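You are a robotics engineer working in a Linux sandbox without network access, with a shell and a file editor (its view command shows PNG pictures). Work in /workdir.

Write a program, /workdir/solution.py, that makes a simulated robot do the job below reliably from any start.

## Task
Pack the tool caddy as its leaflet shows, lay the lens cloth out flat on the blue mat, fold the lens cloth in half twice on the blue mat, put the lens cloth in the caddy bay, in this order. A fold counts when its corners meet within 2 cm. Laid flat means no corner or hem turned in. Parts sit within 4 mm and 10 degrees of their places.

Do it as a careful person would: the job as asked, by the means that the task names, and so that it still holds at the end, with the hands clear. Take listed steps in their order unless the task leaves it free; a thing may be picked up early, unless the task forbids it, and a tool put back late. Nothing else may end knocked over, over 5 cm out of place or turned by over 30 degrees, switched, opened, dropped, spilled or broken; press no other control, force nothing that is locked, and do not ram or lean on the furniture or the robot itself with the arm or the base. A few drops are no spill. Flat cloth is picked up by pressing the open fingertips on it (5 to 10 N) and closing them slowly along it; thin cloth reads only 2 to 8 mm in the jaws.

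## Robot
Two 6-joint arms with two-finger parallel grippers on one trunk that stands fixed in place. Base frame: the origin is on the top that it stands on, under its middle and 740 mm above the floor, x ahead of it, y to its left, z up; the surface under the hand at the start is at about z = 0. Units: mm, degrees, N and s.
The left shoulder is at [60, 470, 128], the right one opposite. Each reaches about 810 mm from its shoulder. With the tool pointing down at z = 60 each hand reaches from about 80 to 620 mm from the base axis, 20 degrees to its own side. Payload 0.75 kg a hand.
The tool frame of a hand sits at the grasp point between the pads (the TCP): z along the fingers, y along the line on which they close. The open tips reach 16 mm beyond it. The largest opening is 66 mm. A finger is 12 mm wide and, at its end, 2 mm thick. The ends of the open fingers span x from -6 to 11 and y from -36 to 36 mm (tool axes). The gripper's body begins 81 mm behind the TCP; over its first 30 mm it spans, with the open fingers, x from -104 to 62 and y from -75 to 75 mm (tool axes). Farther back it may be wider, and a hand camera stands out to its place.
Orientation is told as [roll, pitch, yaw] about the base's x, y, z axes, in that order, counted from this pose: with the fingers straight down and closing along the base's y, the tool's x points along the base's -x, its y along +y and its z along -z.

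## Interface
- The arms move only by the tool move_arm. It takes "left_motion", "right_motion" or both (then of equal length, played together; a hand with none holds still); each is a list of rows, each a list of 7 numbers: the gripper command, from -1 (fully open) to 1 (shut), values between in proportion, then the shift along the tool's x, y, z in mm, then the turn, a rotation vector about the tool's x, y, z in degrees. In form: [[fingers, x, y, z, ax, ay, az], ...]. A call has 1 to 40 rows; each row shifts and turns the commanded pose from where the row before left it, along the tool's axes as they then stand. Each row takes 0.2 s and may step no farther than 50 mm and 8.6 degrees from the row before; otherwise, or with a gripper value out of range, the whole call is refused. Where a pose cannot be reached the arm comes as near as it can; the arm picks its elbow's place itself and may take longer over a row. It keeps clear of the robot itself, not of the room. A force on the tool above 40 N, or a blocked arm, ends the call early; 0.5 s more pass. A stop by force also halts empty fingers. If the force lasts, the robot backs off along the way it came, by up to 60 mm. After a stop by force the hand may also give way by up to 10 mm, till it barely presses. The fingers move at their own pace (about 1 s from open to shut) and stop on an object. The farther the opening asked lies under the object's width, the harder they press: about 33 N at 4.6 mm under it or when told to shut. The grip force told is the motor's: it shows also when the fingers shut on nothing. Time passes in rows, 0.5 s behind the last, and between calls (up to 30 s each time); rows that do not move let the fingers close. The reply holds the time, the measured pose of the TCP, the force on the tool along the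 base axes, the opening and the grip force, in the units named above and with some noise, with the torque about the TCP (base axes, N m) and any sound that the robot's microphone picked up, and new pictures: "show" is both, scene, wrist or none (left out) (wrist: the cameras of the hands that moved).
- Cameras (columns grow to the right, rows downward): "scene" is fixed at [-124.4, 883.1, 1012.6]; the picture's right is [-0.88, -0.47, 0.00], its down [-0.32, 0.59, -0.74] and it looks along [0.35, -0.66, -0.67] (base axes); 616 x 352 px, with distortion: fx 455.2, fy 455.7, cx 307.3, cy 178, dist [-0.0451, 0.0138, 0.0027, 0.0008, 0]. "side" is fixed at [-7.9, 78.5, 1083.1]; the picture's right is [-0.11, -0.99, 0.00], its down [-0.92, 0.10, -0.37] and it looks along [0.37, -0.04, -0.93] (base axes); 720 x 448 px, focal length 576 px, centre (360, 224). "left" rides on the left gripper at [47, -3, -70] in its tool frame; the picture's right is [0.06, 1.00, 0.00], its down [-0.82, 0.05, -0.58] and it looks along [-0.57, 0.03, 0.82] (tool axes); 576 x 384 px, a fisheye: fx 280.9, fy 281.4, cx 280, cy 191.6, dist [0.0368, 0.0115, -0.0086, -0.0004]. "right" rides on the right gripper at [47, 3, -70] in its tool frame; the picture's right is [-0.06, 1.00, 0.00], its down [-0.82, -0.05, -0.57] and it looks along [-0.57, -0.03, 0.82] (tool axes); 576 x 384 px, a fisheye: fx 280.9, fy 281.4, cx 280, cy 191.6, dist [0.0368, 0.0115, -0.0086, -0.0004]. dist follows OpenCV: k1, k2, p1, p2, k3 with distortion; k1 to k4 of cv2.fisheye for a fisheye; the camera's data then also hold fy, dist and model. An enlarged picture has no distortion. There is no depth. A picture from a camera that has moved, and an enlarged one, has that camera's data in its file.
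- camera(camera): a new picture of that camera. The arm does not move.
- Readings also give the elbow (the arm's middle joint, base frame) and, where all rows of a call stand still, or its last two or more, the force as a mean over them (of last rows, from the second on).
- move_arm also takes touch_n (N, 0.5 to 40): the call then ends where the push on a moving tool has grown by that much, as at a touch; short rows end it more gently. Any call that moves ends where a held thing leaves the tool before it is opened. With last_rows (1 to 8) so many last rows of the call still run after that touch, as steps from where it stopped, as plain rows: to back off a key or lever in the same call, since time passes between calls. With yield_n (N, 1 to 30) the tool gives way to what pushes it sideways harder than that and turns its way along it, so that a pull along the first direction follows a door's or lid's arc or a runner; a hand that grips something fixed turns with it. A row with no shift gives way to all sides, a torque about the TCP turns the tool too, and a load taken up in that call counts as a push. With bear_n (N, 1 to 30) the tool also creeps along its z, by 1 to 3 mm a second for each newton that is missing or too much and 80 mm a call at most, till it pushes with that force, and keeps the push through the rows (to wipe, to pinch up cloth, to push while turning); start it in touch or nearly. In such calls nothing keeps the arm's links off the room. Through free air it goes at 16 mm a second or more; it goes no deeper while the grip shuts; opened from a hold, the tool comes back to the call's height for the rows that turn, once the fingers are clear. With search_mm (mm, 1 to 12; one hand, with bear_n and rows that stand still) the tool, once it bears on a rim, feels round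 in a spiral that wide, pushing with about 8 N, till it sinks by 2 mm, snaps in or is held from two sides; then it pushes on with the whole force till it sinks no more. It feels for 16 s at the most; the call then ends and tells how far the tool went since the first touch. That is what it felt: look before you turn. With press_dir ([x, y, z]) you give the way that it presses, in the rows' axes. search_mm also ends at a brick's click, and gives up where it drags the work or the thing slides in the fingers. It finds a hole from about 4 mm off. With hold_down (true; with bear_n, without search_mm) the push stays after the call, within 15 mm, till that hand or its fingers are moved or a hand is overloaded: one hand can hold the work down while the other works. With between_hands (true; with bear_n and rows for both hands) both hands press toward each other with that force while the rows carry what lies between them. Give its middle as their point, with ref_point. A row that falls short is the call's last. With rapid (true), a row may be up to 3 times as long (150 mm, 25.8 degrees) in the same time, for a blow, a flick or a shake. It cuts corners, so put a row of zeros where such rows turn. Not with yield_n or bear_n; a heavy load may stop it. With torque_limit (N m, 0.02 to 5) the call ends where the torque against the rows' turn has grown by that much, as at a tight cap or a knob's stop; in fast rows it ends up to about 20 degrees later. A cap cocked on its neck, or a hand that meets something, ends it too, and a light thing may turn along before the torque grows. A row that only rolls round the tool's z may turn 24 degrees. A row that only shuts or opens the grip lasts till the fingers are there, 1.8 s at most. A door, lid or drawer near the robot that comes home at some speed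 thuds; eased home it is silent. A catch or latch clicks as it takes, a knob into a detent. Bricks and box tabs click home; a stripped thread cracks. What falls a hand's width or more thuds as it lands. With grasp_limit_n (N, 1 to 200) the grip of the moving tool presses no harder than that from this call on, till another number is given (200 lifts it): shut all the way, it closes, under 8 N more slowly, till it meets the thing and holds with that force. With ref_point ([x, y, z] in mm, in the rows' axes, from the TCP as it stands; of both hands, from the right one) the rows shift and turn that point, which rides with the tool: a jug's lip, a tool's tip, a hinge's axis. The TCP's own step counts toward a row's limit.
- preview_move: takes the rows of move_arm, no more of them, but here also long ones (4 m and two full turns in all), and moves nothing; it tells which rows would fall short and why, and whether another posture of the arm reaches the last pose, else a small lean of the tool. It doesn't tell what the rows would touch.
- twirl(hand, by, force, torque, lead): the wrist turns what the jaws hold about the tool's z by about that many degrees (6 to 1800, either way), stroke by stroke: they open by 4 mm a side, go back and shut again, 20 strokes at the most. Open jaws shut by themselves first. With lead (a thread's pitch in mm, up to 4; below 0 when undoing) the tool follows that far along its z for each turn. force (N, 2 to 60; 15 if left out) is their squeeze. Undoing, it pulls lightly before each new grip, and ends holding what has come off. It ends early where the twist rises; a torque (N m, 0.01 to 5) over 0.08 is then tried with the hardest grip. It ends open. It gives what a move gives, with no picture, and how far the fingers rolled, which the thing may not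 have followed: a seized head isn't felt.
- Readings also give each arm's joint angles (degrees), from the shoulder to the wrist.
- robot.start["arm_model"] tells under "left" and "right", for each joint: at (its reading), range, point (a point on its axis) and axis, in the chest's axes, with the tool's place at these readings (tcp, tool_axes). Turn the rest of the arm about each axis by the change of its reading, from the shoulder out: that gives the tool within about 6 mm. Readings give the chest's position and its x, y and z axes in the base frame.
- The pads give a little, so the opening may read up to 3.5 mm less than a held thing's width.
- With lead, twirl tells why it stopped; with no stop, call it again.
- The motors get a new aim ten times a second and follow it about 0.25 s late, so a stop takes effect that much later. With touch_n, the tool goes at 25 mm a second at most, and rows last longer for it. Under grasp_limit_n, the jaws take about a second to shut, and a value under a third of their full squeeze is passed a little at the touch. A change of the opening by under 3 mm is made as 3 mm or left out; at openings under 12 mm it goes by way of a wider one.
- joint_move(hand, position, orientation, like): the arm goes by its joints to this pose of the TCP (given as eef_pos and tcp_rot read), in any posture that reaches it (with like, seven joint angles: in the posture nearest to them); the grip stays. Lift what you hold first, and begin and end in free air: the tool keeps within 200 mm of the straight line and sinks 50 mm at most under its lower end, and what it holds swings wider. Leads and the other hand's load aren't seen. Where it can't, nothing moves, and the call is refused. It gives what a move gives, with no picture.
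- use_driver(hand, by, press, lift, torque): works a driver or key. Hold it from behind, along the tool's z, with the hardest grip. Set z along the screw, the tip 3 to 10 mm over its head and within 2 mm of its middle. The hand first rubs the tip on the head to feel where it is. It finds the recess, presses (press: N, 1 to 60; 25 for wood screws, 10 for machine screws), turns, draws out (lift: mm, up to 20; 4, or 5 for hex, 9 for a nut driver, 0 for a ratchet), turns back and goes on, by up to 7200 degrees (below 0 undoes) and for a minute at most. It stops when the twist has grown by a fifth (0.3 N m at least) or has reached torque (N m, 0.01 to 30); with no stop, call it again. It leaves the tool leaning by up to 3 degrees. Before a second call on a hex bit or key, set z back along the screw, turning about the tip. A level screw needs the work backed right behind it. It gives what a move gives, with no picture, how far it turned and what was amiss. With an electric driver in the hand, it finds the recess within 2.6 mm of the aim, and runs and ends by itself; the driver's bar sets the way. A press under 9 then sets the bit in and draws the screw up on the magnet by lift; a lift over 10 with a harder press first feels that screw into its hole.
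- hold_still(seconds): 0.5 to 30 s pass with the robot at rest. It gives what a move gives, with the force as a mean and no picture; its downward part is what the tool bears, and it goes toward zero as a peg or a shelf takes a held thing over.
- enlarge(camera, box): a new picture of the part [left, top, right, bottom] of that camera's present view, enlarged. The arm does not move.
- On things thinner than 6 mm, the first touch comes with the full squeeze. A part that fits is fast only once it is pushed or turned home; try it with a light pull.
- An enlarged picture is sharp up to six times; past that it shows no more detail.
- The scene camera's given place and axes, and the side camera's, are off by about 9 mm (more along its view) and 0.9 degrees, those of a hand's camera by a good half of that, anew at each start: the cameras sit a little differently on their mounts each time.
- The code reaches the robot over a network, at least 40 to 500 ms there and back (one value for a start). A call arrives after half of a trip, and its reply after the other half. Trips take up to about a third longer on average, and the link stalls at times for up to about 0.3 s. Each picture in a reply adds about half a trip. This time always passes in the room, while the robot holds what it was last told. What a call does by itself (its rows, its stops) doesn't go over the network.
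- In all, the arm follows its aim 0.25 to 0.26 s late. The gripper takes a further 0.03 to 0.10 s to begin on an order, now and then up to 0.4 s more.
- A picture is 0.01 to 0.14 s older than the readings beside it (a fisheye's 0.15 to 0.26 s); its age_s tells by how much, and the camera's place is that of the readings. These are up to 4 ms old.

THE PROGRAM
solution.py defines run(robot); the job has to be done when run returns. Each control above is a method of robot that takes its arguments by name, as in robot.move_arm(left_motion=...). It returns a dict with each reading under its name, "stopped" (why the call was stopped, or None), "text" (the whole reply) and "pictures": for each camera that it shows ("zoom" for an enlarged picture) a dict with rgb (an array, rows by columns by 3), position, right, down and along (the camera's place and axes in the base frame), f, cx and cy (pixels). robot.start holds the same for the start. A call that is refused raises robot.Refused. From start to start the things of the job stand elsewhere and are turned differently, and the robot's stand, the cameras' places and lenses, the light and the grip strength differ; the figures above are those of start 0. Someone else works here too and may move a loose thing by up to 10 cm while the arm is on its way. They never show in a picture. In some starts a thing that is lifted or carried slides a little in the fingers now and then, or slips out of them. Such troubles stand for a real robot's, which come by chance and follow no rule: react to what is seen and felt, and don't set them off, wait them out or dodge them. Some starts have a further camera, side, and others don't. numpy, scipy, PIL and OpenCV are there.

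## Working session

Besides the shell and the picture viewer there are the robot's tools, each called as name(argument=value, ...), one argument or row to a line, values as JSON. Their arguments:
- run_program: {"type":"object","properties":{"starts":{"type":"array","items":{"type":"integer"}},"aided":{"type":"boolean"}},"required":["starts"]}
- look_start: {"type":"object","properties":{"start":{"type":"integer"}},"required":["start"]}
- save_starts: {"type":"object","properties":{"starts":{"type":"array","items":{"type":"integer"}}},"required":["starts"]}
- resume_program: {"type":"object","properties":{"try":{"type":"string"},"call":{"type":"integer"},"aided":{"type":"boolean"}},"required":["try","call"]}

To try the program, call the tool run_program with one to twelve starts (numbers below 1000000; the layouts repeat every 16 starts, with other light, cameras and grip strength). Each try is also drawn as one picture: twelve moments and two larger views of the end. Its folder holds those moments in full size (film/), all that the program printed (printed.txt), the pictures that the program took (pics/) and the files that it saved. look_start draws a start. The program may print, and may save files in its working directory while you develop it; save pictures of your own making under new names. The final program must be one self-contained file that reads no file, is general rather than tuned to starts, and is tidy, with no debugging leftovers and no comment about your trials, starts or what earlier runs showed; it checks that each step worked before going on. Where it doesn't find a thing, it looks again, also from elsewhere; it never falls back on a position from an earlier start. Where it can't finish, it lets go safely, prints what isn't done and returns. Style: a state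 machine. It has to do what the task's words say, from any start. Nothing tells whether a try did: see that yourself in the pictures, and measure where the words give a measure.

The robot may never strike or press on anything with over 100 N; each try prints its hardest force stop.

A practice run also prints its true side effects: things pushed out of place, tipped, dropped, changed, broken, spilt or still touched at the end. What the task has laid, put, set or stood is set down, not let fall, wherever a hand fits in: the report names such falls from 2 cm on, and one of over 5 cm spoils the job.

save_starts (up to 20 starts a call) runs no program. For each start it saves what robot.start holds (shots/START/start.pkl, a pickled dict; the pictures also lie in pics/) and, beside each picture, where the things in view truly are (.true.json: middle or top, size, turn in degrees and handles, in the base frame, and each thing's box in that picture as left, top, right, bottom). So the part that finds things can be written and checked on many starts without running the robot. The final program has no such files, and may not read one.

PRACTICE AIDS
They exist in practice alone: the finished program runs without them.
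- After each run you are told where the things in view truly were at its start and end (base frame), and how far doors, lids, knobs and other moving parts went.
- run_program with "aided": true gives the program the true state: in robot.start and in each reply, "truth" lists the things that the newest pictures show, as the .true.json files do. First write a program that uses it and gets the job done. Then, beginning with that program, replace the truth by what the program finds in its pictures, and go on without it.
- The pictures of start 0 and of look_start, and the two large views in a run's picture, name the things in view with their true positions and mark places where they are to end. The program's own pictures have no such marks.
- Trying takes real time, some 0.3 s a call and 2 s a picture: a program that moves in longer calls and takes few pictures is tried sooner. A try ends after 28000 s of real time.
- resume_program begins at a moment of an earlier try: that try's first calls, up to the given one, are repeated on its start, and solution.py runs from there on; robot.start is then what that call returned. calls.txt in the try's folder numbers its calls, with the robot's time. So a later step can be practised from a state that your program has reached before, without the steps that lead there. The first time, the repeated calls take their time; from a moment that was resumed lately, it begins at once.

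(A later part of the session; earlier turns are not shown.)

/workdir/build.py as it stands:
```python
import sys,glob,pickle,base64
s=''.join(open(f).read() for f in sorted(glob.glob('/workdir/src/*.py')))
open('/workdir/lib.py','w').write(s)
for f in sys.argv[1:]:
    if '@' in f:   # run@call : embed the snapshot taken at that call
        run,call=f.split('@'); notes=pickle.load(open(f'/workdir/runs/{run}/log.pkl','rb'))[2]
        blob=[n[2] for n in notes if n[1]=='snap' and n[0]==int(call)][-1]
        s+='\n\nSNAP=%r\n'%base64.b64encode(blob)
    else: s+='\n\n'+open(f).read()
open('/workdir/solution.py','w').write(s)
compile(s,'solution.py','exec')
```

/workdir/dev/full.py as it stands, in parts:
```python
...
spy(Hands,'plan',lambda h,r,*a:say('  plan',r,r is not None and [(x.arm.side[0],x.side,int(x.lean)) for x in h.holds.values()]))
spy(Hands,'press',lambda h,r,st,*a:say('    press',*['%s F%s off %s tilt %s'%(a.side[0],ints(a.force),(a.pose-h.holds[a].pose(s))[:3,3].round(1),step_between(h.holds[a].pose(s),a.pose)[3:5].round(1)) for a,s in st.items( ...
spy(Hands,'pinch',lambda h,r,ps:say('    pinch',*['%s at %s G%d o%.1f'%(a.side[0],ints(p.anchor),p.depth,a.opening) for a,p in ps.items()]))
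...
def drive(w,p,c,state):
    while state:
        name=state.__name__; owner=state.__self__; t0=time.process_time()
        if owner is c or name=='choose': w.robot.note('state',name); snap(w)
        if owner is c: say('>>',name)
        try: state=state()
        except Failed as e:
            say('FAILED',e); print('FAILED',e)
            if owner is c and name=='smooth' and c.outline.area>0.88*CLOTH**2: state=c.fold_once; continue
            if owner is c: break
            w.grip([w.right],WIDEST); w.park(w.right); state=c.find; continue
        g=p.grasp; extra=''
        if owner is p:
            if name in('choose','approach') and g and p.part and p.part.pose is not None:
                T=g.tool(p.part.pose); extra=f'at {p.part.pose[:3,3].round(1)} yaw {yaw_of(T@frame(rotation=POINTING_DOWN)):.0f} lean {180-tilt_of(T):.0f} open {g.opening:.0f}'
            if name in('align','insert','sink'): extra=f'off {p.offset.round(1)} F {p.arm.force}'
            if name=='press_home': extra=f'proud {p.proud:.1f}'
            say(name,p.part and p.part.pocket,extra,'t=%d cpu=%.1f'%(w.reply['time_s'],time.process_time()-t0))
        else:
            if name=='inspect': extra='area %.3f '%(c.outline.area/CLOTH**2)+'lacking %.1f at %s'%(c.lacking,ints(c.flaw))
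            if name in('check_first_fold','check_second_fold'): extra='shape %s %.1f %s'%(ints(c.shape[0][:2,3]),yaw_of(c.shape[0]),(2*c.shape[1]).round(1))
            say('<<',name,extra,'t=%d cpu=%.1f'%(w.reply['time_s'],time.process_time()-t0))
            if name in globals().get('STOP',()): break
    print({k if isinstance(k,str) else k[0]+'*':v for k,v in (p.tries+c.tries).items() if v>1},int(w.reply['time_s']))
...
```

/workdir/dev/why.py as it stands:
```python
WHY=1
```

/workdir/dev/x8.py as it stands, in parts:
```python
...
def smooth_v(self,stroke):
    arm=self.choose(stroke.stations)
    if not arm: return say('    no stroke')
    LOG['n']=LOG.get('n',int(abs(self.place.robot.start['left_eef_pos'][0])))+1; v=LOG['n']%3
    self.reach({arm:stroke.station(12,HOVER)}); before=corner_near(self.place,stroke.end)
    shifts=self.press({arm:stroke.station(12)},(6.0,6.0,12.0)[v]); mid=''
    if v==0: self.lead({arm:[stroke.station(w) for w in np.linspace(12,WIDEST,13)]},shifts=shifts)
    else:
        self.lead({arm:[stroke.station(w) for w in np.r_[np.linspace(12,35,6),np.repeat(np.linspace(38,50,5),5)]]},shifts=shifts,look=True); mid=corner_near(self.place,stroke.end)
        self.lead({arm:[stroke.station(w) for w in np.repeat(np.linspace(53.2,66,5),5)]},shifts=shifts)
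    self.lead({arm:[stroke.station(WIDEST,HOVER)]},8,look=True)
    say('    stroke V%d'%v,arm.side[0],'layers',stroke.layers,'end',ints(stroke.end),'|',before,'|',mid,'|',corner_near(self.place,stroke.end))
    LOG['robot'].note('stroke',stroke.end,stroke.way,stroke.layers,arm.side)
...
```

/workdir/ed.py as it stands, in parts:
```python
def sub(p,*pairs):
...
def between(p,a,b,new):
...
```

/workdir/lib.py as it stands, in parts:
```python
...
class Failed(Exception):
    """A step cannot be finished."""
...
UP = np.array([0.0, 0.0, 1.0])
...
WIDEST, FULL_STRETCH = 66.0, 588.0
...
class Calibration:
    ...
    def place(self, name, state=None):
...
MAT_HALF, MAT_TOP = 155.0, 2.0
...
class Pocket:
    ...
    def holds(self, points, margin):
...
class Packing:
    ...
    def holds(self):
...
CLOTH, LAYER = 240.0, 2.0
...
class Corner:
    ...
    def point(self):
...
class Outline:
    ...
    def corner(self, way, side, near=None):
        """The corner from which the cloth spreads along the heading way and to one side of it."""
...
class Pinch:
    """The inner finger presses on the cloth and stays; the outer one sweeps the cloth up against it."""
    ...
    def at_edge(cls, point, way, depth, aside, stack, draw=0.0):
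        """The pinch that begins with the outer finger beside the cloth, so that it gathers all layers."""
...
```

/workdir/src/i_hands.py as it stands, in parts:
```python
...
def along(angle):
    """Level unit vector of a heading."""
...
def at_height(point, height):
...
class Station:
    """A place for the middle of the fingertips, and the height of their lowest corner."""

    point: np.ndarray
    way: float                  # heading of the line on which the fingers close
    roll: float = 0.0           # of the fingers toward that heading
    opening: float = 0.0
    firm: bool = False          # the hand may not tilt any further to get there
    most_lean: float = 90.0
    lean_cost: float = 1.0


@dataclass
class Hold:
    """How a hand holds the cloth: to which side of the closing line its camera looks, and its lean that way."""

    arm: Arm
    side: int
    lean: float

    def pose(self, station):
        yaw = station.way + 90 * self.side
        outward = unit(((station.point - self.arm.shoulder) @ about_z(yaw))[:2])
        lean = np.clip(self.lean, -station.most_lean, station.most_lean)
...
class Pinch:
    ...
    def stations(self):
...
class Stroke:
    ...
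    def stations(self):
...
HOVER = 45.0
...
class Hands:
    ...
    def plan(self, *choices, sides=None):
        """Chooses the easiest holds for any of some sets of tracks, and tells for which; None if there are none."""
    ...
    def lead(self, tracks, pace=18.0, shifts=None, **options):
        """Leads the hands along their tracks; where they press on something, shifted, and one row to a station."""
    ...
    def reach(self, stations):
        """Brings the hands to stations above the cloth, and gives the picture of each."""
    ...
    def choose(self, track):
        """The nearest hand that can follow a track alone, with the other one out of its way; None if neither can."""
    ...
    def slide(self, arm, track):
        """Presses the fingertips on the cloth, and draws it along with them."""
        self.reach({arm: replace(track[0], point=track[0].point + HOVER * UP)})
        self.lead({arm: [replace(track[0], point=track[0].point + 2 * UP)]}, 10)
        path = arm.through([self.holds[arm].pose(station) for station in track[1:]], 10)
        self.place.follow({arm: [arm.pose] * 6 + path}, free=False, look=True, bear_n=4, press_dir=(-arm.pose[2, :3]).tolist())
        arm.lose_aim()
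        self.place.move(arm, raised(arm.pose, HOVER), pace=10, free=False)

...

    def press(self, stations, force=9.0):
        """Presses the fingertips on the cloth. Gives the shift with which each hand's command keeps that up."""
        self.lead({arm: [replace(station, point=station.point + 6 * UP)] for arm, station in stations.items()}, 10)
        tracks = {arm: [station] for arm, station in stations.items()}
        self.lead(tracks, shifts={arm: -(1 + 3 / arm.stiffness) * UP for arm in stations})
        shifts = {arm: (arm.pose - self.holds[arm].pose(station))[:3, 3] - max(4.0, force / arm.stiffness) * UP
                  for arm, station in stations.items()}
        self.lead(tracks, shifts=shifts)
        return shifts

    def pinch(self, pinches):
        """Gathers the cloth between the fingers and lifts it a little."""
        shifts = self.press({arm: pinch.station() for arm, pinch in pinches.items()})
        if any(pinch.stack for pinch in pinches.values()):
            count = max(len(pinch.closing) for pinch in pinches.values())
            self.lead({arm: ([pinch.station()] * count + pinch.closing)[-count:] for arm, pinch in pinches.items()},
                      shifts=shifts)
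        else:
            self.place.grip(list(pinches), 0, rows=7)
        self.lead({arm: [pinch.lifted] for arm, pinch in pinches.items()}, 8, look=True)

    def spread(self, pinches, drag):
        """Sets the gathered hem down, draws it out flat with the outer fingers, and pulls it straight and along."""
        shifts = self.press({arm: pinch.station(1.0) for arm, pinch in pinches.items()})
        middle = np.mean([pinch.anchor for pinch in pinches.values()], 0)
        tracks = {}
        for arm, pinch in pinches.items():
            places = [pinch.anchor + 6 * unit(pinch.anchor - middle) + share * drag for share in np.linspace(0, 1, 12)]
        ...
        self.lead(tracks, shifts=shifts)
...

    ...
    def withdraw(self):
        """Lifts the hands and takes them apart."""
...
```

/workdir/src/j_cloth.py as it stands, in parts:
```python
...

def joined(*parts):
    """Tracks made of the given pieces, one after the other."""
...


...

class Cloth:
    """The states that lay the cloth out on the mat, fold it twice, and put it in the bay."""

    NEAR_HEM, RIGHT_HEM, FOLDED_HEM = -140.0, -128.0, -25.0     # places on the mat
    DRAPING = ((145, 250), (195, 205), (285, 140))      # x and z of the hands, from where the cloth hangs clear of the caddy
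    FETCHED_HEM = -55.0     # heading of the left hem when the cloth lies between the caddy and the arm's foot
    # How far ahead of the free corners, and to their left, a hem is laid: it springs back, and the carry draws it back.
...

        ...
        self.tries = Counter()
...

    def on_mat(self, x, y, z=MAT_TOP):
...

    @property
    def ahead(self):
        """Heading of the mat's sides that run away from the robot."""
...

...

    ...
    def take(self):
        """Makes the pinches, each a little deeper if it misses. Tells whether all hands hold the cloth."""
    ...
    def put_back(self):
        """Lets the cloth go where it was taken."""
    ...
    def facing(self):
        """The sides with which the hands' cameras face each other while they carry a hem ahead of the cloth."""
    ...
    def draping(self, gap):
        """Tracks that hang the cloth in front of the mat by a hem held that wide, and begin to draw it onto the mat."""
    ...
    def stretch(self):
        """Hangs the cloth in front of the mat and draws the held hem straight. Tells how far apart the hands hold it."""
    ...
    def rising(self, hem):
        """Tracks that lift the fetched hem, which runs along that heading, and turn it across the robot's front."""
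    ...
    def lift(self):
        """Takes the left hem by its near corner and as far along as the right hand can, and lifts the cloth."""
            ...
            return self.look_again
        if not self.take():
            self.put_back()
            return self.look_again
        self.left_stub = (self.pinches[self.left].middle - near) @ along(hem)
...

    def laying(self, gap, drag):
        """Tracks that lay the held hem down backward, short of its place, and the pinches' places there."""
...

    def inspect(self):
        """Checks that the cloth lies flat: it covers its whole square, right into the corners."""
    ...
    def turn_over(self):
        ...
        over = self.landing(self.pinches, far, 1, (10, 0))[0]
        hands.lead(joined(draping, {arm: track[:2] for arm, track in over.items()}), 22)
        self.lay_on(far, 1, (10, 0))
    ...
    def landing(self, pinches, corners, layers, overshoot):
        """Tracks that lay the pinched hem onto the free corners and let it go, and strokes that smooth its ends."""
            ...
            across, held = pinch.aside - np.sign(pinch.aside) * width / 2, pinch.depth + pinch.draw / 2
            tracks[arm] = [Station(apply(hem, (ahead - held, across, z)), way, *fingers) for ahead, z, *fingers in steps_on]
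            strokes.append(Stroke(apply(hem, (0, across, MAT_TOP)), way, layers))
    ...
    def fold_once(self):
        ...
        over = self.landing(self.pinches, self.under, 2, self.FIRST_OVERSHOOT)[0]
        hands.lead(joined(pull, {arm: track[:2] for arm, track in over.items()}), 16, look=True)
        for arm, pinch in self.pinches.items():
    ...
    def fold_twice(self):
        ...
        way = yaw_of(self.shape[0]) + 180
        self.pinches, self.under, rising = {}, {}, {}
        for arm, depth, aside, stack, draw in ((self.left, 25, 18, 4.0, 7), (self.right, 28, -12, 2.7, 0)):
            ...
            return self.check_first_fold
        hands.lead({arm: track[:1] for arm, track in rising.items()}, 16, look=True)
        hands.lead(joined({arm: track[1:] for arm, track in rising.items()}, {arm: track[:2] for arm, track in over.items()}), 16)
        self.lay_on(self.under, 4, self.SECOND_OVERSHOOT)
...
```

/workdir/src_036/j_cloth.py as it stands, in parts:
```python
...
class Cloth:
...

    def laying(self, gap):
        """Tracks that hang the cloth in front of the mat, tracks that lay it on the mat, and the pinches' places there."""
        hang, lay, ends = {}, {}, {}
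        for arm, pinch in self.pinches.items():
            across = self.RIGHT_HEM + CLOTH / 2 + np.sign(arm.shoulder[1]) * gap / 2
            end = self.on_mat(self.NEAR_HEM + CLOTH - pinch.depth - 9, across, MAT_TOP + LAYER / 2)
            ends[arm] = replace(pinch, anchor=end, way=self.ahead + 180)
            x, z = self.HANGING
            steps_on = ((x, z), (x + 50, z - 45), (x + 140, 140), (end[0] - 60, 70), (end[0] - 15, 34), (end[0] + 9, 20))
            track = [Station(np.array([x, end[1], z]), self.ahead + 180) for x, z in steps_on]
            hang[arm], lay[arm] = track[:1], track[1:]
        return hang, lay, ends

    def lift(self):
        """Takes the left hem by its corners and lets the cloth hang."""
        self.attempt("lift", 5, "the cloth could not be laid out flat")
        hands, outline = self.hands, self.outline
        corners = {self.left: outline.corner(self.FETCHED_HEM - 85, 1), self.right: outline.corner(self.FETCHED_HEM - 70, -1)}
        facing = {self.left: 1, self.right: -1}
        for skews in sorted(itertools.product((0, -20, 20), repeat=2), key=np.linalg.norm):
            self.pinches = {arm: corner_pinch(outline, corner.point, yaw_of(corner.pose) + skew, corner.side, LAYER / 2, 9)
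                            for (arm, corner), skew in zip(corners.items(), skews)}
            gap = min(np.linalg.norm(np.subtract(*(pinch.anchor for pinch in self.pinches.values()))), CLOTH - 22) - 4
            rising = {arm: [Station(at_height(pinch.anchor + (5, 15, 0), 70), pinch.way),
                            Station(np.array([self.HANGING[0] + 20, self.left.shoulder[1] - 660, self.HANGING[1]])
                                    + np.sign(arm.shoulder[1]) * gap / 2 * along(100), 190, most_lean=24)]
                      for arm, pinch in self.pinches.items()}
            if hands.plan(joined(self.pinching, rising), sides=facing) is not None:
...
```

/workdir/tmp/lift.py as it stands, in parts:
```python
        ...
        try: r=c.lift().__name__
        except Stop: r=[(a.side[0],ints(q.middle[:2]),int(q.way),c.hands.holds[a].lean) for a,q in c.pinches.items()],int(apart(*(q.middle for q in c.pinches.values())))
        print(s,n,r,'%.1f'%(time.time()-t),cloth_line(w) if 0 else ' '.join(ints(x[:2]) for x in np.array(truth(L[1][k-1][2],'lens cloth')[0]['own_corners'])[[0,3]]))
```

```bash
cd /workdir; python3 - <<'E'
from ed import *
p='src/j_cloth.py'
between(p,'    def laying(self, gap, drag):','    def inspect(self):','''    def laying(self, gap):
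        """Tracks that lay the held hem down backward, short of its place; and tracks that then press on it,
        draw the gathered cloth out with the outer fingers, and pull the hem straight and along to its place."""
        down, flat = self.draping(gap), {}
        for arm, pinch in self.pinches.items():
            way, y = self.ways[arm], down[arm][0].point[1]
            end = np.array([self.on_mat(self.NEAR_HEM + CLOTH - 24, 0)[0], y, MAT_TOP + LAYER / 2]) + 16 * along(way)
            pinch = replace(pinch, anchor=end - (self.DRAG, 0, 0), way=way)
            down[arm] += [Station(at_height(pinch.anchor + (ahead, 0, 0), z), way, most_lean=24)
                          for ahead, z in ((-10, 88), (34, 54), (28, 34), (8, 16))]
            flat[arm] = [replace(pinch.station(share), most_lean=24) for share in np.linspace(1, 0, 8)]
            flat[arm] += [replace(flat[arm][-1], point=pinch.middle + (self.DRAG * share, 5 * self.facing[arm], 0),
                                  most_lean=24 + 16 * share ** 2) for share in np.linspace(0, 1, 12)]
        return down, flat

    def lay(self):
        """Lays the hanging cloth out on the mat, and draws it flat."""
        hands = self.hands
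        if hands.plan(joined(*self.laying(CLOTH - 50)), sides=self.facing) is None:
            raise Failed("the mat is out of reach")
        down, flat = self.laying(self.stretch())
        hands.lead(down, 22, look=True)
        hands.wipe(flat, 8.0)
        hands.withdraw()
        return self.inspect

''')
sub(p,('''    FETCHED_HEM =''','''    DRAG = 62.0             # how far the laid cloth is drawn along to smooth it
    FETCHED_HEM ='''))
p='src/i_hands.py'
between(p,'    def spread(self, pinches, drag):','    @property\n    def holding','''    def wipe(self, tracks, force):
        """Presses the fingertips on the cloth, leads them along their tracks there, and lifts them."""
        self.lead(tracks, shifts=self.press(first(tracks), force))
        self.lead({arm: [track[-1].raised(HOVER)] for arm, track in tracks.items()}, 9, look=True)

    def smooth(self, stroke):
        """Plays a stroke, if a hand can get there."""
        arm = self.choose(stroke.stations)
        if arm:
            self.reach({arm: stroke.station(12).raised(HOVER)})
            self.wipe({arm: [stroke.station(width) for width in np.linspace(12, WIDEST, 13)]}, 6.0)

''')
sub(p,('''    lean_cost: float = 1.0
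''','''    lean_cost: float = 1.0

    def raised(self, height):
        return replace(self, point=self.point + height * UP)


def joined(*parts):
    """Tracks made of the given pieces, one after the other."""
    return {arm: [station for part in parts for station in part[arm]] for arm in parts[0]}


def first(tracks, count=1):
    return {arm: track[:count] for arm, track in tracks.items()}
'''),
('''        self.reach({arm: replace(track[0], point=track[0].point + HOVER * UP)})
        self.lead({arm: [replace(track[0], point=track[0].point + 2 * UP)]}, 10)''','''        self.reach({arm: track[0].raised(HOVER)})
        self.lead({arm: [track[0].raised(2)]}, 10)'''),
('''    def press(self, stations, force=9.0):
        """Presses the fingertips on the cloth. Gives the shift with which each hand's command keeps that up."""
        self.lead({arm: [replace(station, point=station.point + 6 * UP)] for arm, station in stations.items()}, 10)
        tracks = {arm: [station] for arm, station in stations.items()}
        self.lead(tracks, shifts={arm: -(1 + 3 / arm.stiffness) * UP for arm in stations})
        shifts = {arm: (arm.pose - self.holds[arm].pose(station))[:3, 3] - max(4.0, force / arm.stiffness) * UP
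                  for arm, station in stations.items()}
''','''    def press(self, tracks, force):
        """Presses the fingertips on the cloth. Gives the shift with which each hand's command keeps that up."""
        self.lead({arm: [station.raised(6)] for arm, (station,) in tracks.items()}, 10)
        self.lead(tracks, shifts={arm: -(1 + 3 / arm.stiffness) * UP for arm in tracks})
        shifts = {arm: (arm.pose - self.holds[arm].pose(station))[:3, 3] - max(4.0, force / arm.stiffness) * UP
                  for arm, (station,) in tracks.items()}
'''),
('self.press({arm: pinch.station() for arm, pinch in pinches.items()})','self.press({arm: [pinch.station()] for arm, pinch in pinches.items()}, 9.0)'))
between('src/j_cloth.py','def joined(*parts):','class Cloth:','')
sub('src/j_cloth.py',('joined(draping, {arm: track[:2] for arm, track in over.items()})','joined(draping, first(over, 2))'),
('joined(pull, {arm: track[:2] for arm, track in over.items()})','joined(pull, first(over, 2))'),
('hands.lead({arm: track[:1] for arm, track in rising.items()}, 16, look=True)','hands.lead(first(rising), 16, look=True)'),
('rising.items()}, {arm: track[:2] for arm, track in over.items()})','rising.items()}, first(over, 2))'))
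sub('dev/full.py',("for a,s in st.items()]))","for a,(s,) in st.items()]))"))
sub('dev/x8.py',("self.press({arm:stroke.station(12)},","self.press({arm:[stroke.station(12)]},"))
sub('tmp/lift.py',("except Stop: r=[","except Stop: r='free hem' if c.tries['free hem'] else ["))
E
python3 build.py dev/log.py dev/why.py dev/full.py dev/x8.py; python3 dryc.py 0 1 7 2>&1 | tail -20; for s in 0 1 7; do grep -E ">>|plan|FAIL|Error|no stroke|why" tmp/dry$s.txt | sed -E 's/^\[[0-9]+\] +//' | tr -d "'[]" | tr '\n' ';' | cut -c1-700; echo; done; python3 tmp/lift.py 2>&1 | sed 's/np.float64//g;s/np.int64//g' | tail -10
```

```text
===== 0
FAILED the folded cloth's far end is out of reach
{} 327
===== 1
{} 500
===== 7
{} 495
>> find;>> fetch;plan 0 (r, 1, 4);>> lift;plan 0 (l, 1, 24);plan 0 (l, 1, 24), (r, -1, 0);>> lay;plan 0 (l, 1, 0), (r, -1, 32);>> inspect;>> turn_over;plan 0 (l, -1, 4), (r, 1, 8);plan 0 (l, -1, 0);plan 0 (l, -1, 0);>> inspect;>> fold_once;plan 1 (r, -1, 4), (l, -1, 0);plan None False;why right 1 reach reach reach reach;why right -1 reach reach reach reach;why pts 240,127,49 240,127,4 240,154,4 240,154,49;plan 0 (l, -1, 0);plan 0 (l, -1, 0);>> check_first_fold;>> fold_twice;plan None False;why left 1 -16..40 -12..40 -12..40 -40..40 -40..40 -40..40 -40..40 -36..40 -28..40 -28..40 -32..40 -40..40;why left -1 -36..20 -36..16 -40..16 -40..40 -40..40 -40..40 -40..40 -40..40 -40..40 -40..40 -40..4

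>> find;>> fetch;plan 0 (r, 1, 0);>> lift;plan 0 (l, 1, 24);plan 0 (l, 1, 24), (r, -1, 12);>> lay;plan 0 (l, 1, 12), (r, -1, 16);>> inspect;>> turn_over;plan 0 (l, 1, 0), (r, 1, 0);plan 0 (l, -1, 0);plan 0 (l, -1, 24);>> inspect;>> fold_once;plan 0 (l, -1, 0), (r, -1, 8);plan 0 (l, -1, 0);plan 0 (l, 1, -12);>> check_first_fold;>> fold_twice;plan 0 (l, -1, -20), (r, 1, -12);plan 0 (l, 1, 0);plan 0 (l, 1, 4);>> check_second_fold;>> stow;plan 0 (r, -1, 8);>> check_bay;

>> find;>> fetch;plan 0 (r, 1, 4);>> lift;plan 0 (l, 1, 24);plan 0 (l, 1, 24), (r, -1, 0);>> lay;plan 0 (l, 1, 0), (r, -1, 24);>> inspect;>> turn_over;plan 0 (l, -1, 8), (r, 1, 4);plan 0 (l, -1, 0);plan 0 (l, -1, 12);>> inspect;>> fold_once;plan 1 (r, 1, 0), (l, -1, 16);plan 0 (r, 1, -28);plan None False;why right 1 reach reach reach reach;why right -1 reach reach reach reach;why pts 456,77,49 456,77,4 456,104,4 456,104,49;plan 0 (l, -1, 0);>> check_first_fold;>> fold_twice;plan 0 (l, -1, -16), (r, -1, 28);plan 0 (l, 1, 0);plan 0 (l, 1, 0);>> check_second_fold;>> stow;plan 0 (r, -1, 20);>> check_bay;

38 191 ('free hem', 169) 4.3 107,-170 284,-300
39 188 ([('l', '146,-198', -163, (32.0)), ('r', '315,-318', -124, (0.0))], 206) 0.1 141,-170 330,-303
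40 185 ([('l', '138,-207', -163, (32.0)), ('r', '307,-361', -135, (0.0))], 227) 0.1 126,-178 328,-281
40 192 ([('l', '140,-203', -163, (32.0)), ('r', '319,-319', -128, (0.0))], 212) 0.1 136,-170 322,-267
41 170 ([('l', '139,-199', -163, (32.0)), ('r', '316,-297', -117, (0.0))], 201) 0.1 136,-174 340,-281
41 177 ([('l', '136,-205', -163, (32.0)), ('r', '310,-294', -115, (4.0))], 195) 0.1 135,-178 333,-276
42 229 ([('l', '101,-197', -163, (28.0)), ('r', '260,-321', -127, (40.0))], 201) 0.4 106,-167 284,-305
42 263 ([('l', '113,-183', -163, (24.0)), ('r', '260,-328', -127, (40.0))], 206) 0.4 109,-169 286,-310
43 198 ([('l', '139,-206', -163, (32.0)), ('r', '319,-314', -123, (0.0))], 210) 0.1 128,-173 324,-298
43 205 ([('l', '141,-200', -163, (32.0)), ('r', '315,-295', -118, (16.0))], 198) 0.2 134,-167 318,-271
```

```bash
cd /workdir; grep why tmp/dry0.txt | tail -3 | cut -c1-220
```

```text
[104]   why right 1 -32..-32 -32..-32 -40..-36 -40..8 -40..8 -40..12 -40..20 -32..24 -28..28 -24..24 -32..24 -40..28
[104]   why right -1 36..40 36..40 36..40 -4..40 -8..40 -12..40 -16..40 -24..40 -24..36 -24..32 -24..40 -24..40
[104]   why pts 462,58,2 443,58,2 462,58,47 421,58,40 383,58,74 347,56,85 315,56,64 277,56,34 257,56,15 246,56,15 241,56,20 241,56,45
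```

```bash
cd /workdir; python3 - <<'E'
from ed import *
p='src/j_cloth.py'
sub(p,('-140.0, -128.0','-144.0, -128.0'),
('way, *fingers) for ahead, z, *fingers in steps_on]','way, *fingers, most_lean=28)\n                           for ahead, z, *fingers in steps_on]'))
between(p,'        self.pinches, self.under, rising = {}, {}, {}','        if not self.take():\n            self.put_back()\n            return self.check_first_fold','''        corners = {arm: at_height(outline.corner(way, side).point, MAT_TOP) for arm, side in self.facing.items()}
        self.under = {arm: outline.corner(way + 180, -side).point for arm, side in self.facing.items()}
        for stack in (2.7, 1.5, 0.3):
            self.pinches = {self.left: Pinch.at_edge(corners[self.left], way, 25, 18, 4.0, 7),
                            self.right: Pinch.at_edge(corners[self.right], way, 28, -12, stack)}
            rising = {arm: [Station(at_height(pinch.anchor + ahead * along(way), z), way, 10) for ahead, z in ((22, 40), (60, 74))]
                      for arm, pinch in self.pinches.items()}
            over = self.landing(self.pinches, self.under, 4, self.SECOND_OVERSHOOT)[0]
            if hands.plan(joined(self.pinching, rising, over)) is not None:
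                break
        else:
            raise Failed("the folded cloth's far end is out of reach")
''')
E
python3 build.py dev/log.py dev/why.py dev/full.py dev/x8.py; python3 dryc.py 0 1 7 2>&1 | tail -20; for s in 0 1 7; do grep -E ">>|plan|FAIL|Error|no stroke" tmp/dry$s.txt | sed -E 's/^\[[0-9]+\] +//' | tr -d "'[]" | tr '\n' ';' | cut -c200-700; echo; done
```

```text
===== 0
{} 481
===== 1
{} 502
===== 7
{} 496
lan 0 (l, -1, 0);>> inspect;>> fold_once;plan 1 (r, -1, 4), (l, -1, 0);plan None False;plan 0 (l, -1, 0);plan 0 (l, -1, 0);>> check_first_fold;>> fold_twice;plan 0 (l, -1, 0), (r, -1, 36);plan 0 (l, 1, 0);plan 0 (l, 1, 0);>> check_second_fold;>> stow;plan 0 (r, -1, 32);>> check_bay;

plan 0 (l, -1, 24);>> inspect;>> fold_once;plan 0 (l, -1, 0), (r, -1, 8);plan 0 (l, -1, 0);plan 0 (l, 1, -12);>> check_first_fold;>> fold_twice;plan 0 (l, -1, -20), (r, 1, -12);plan 0 (l, 1, 0);plan 0 (l, 1, 4);>> check_second_fold;>> stow;plan 0 (r, -1, 4);>> check_bay;

lan 0 (l, 1, -8);>> inspect;>> fold_once;plan 1 (r, 1, 0), (l, -1, 16);plan 0 (r, 1, -28);plan None False;plan 0 (l, -1, 0);>> check_first_fold;>> fold_twice;plan 0 (l, -1, -16), (r, -1, 28);plan 0 (l, 1, 0);plan 0 (l, 1, 0);>> check_second_fold;>> stow;plan 0 (r, -1, 20);>> check_bay;
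```

```bash
cd /workdir; sed -i '/^FORCE_TURN/d' dev/x8.py; sed -i "s/name=='smooth' and c.outline/name=='turn_over' and c.outline/" dev/full.py; python3 build.py dev/log.py dev/why.py dev/full.py dev/x8.py
```

```text
(no output)
```

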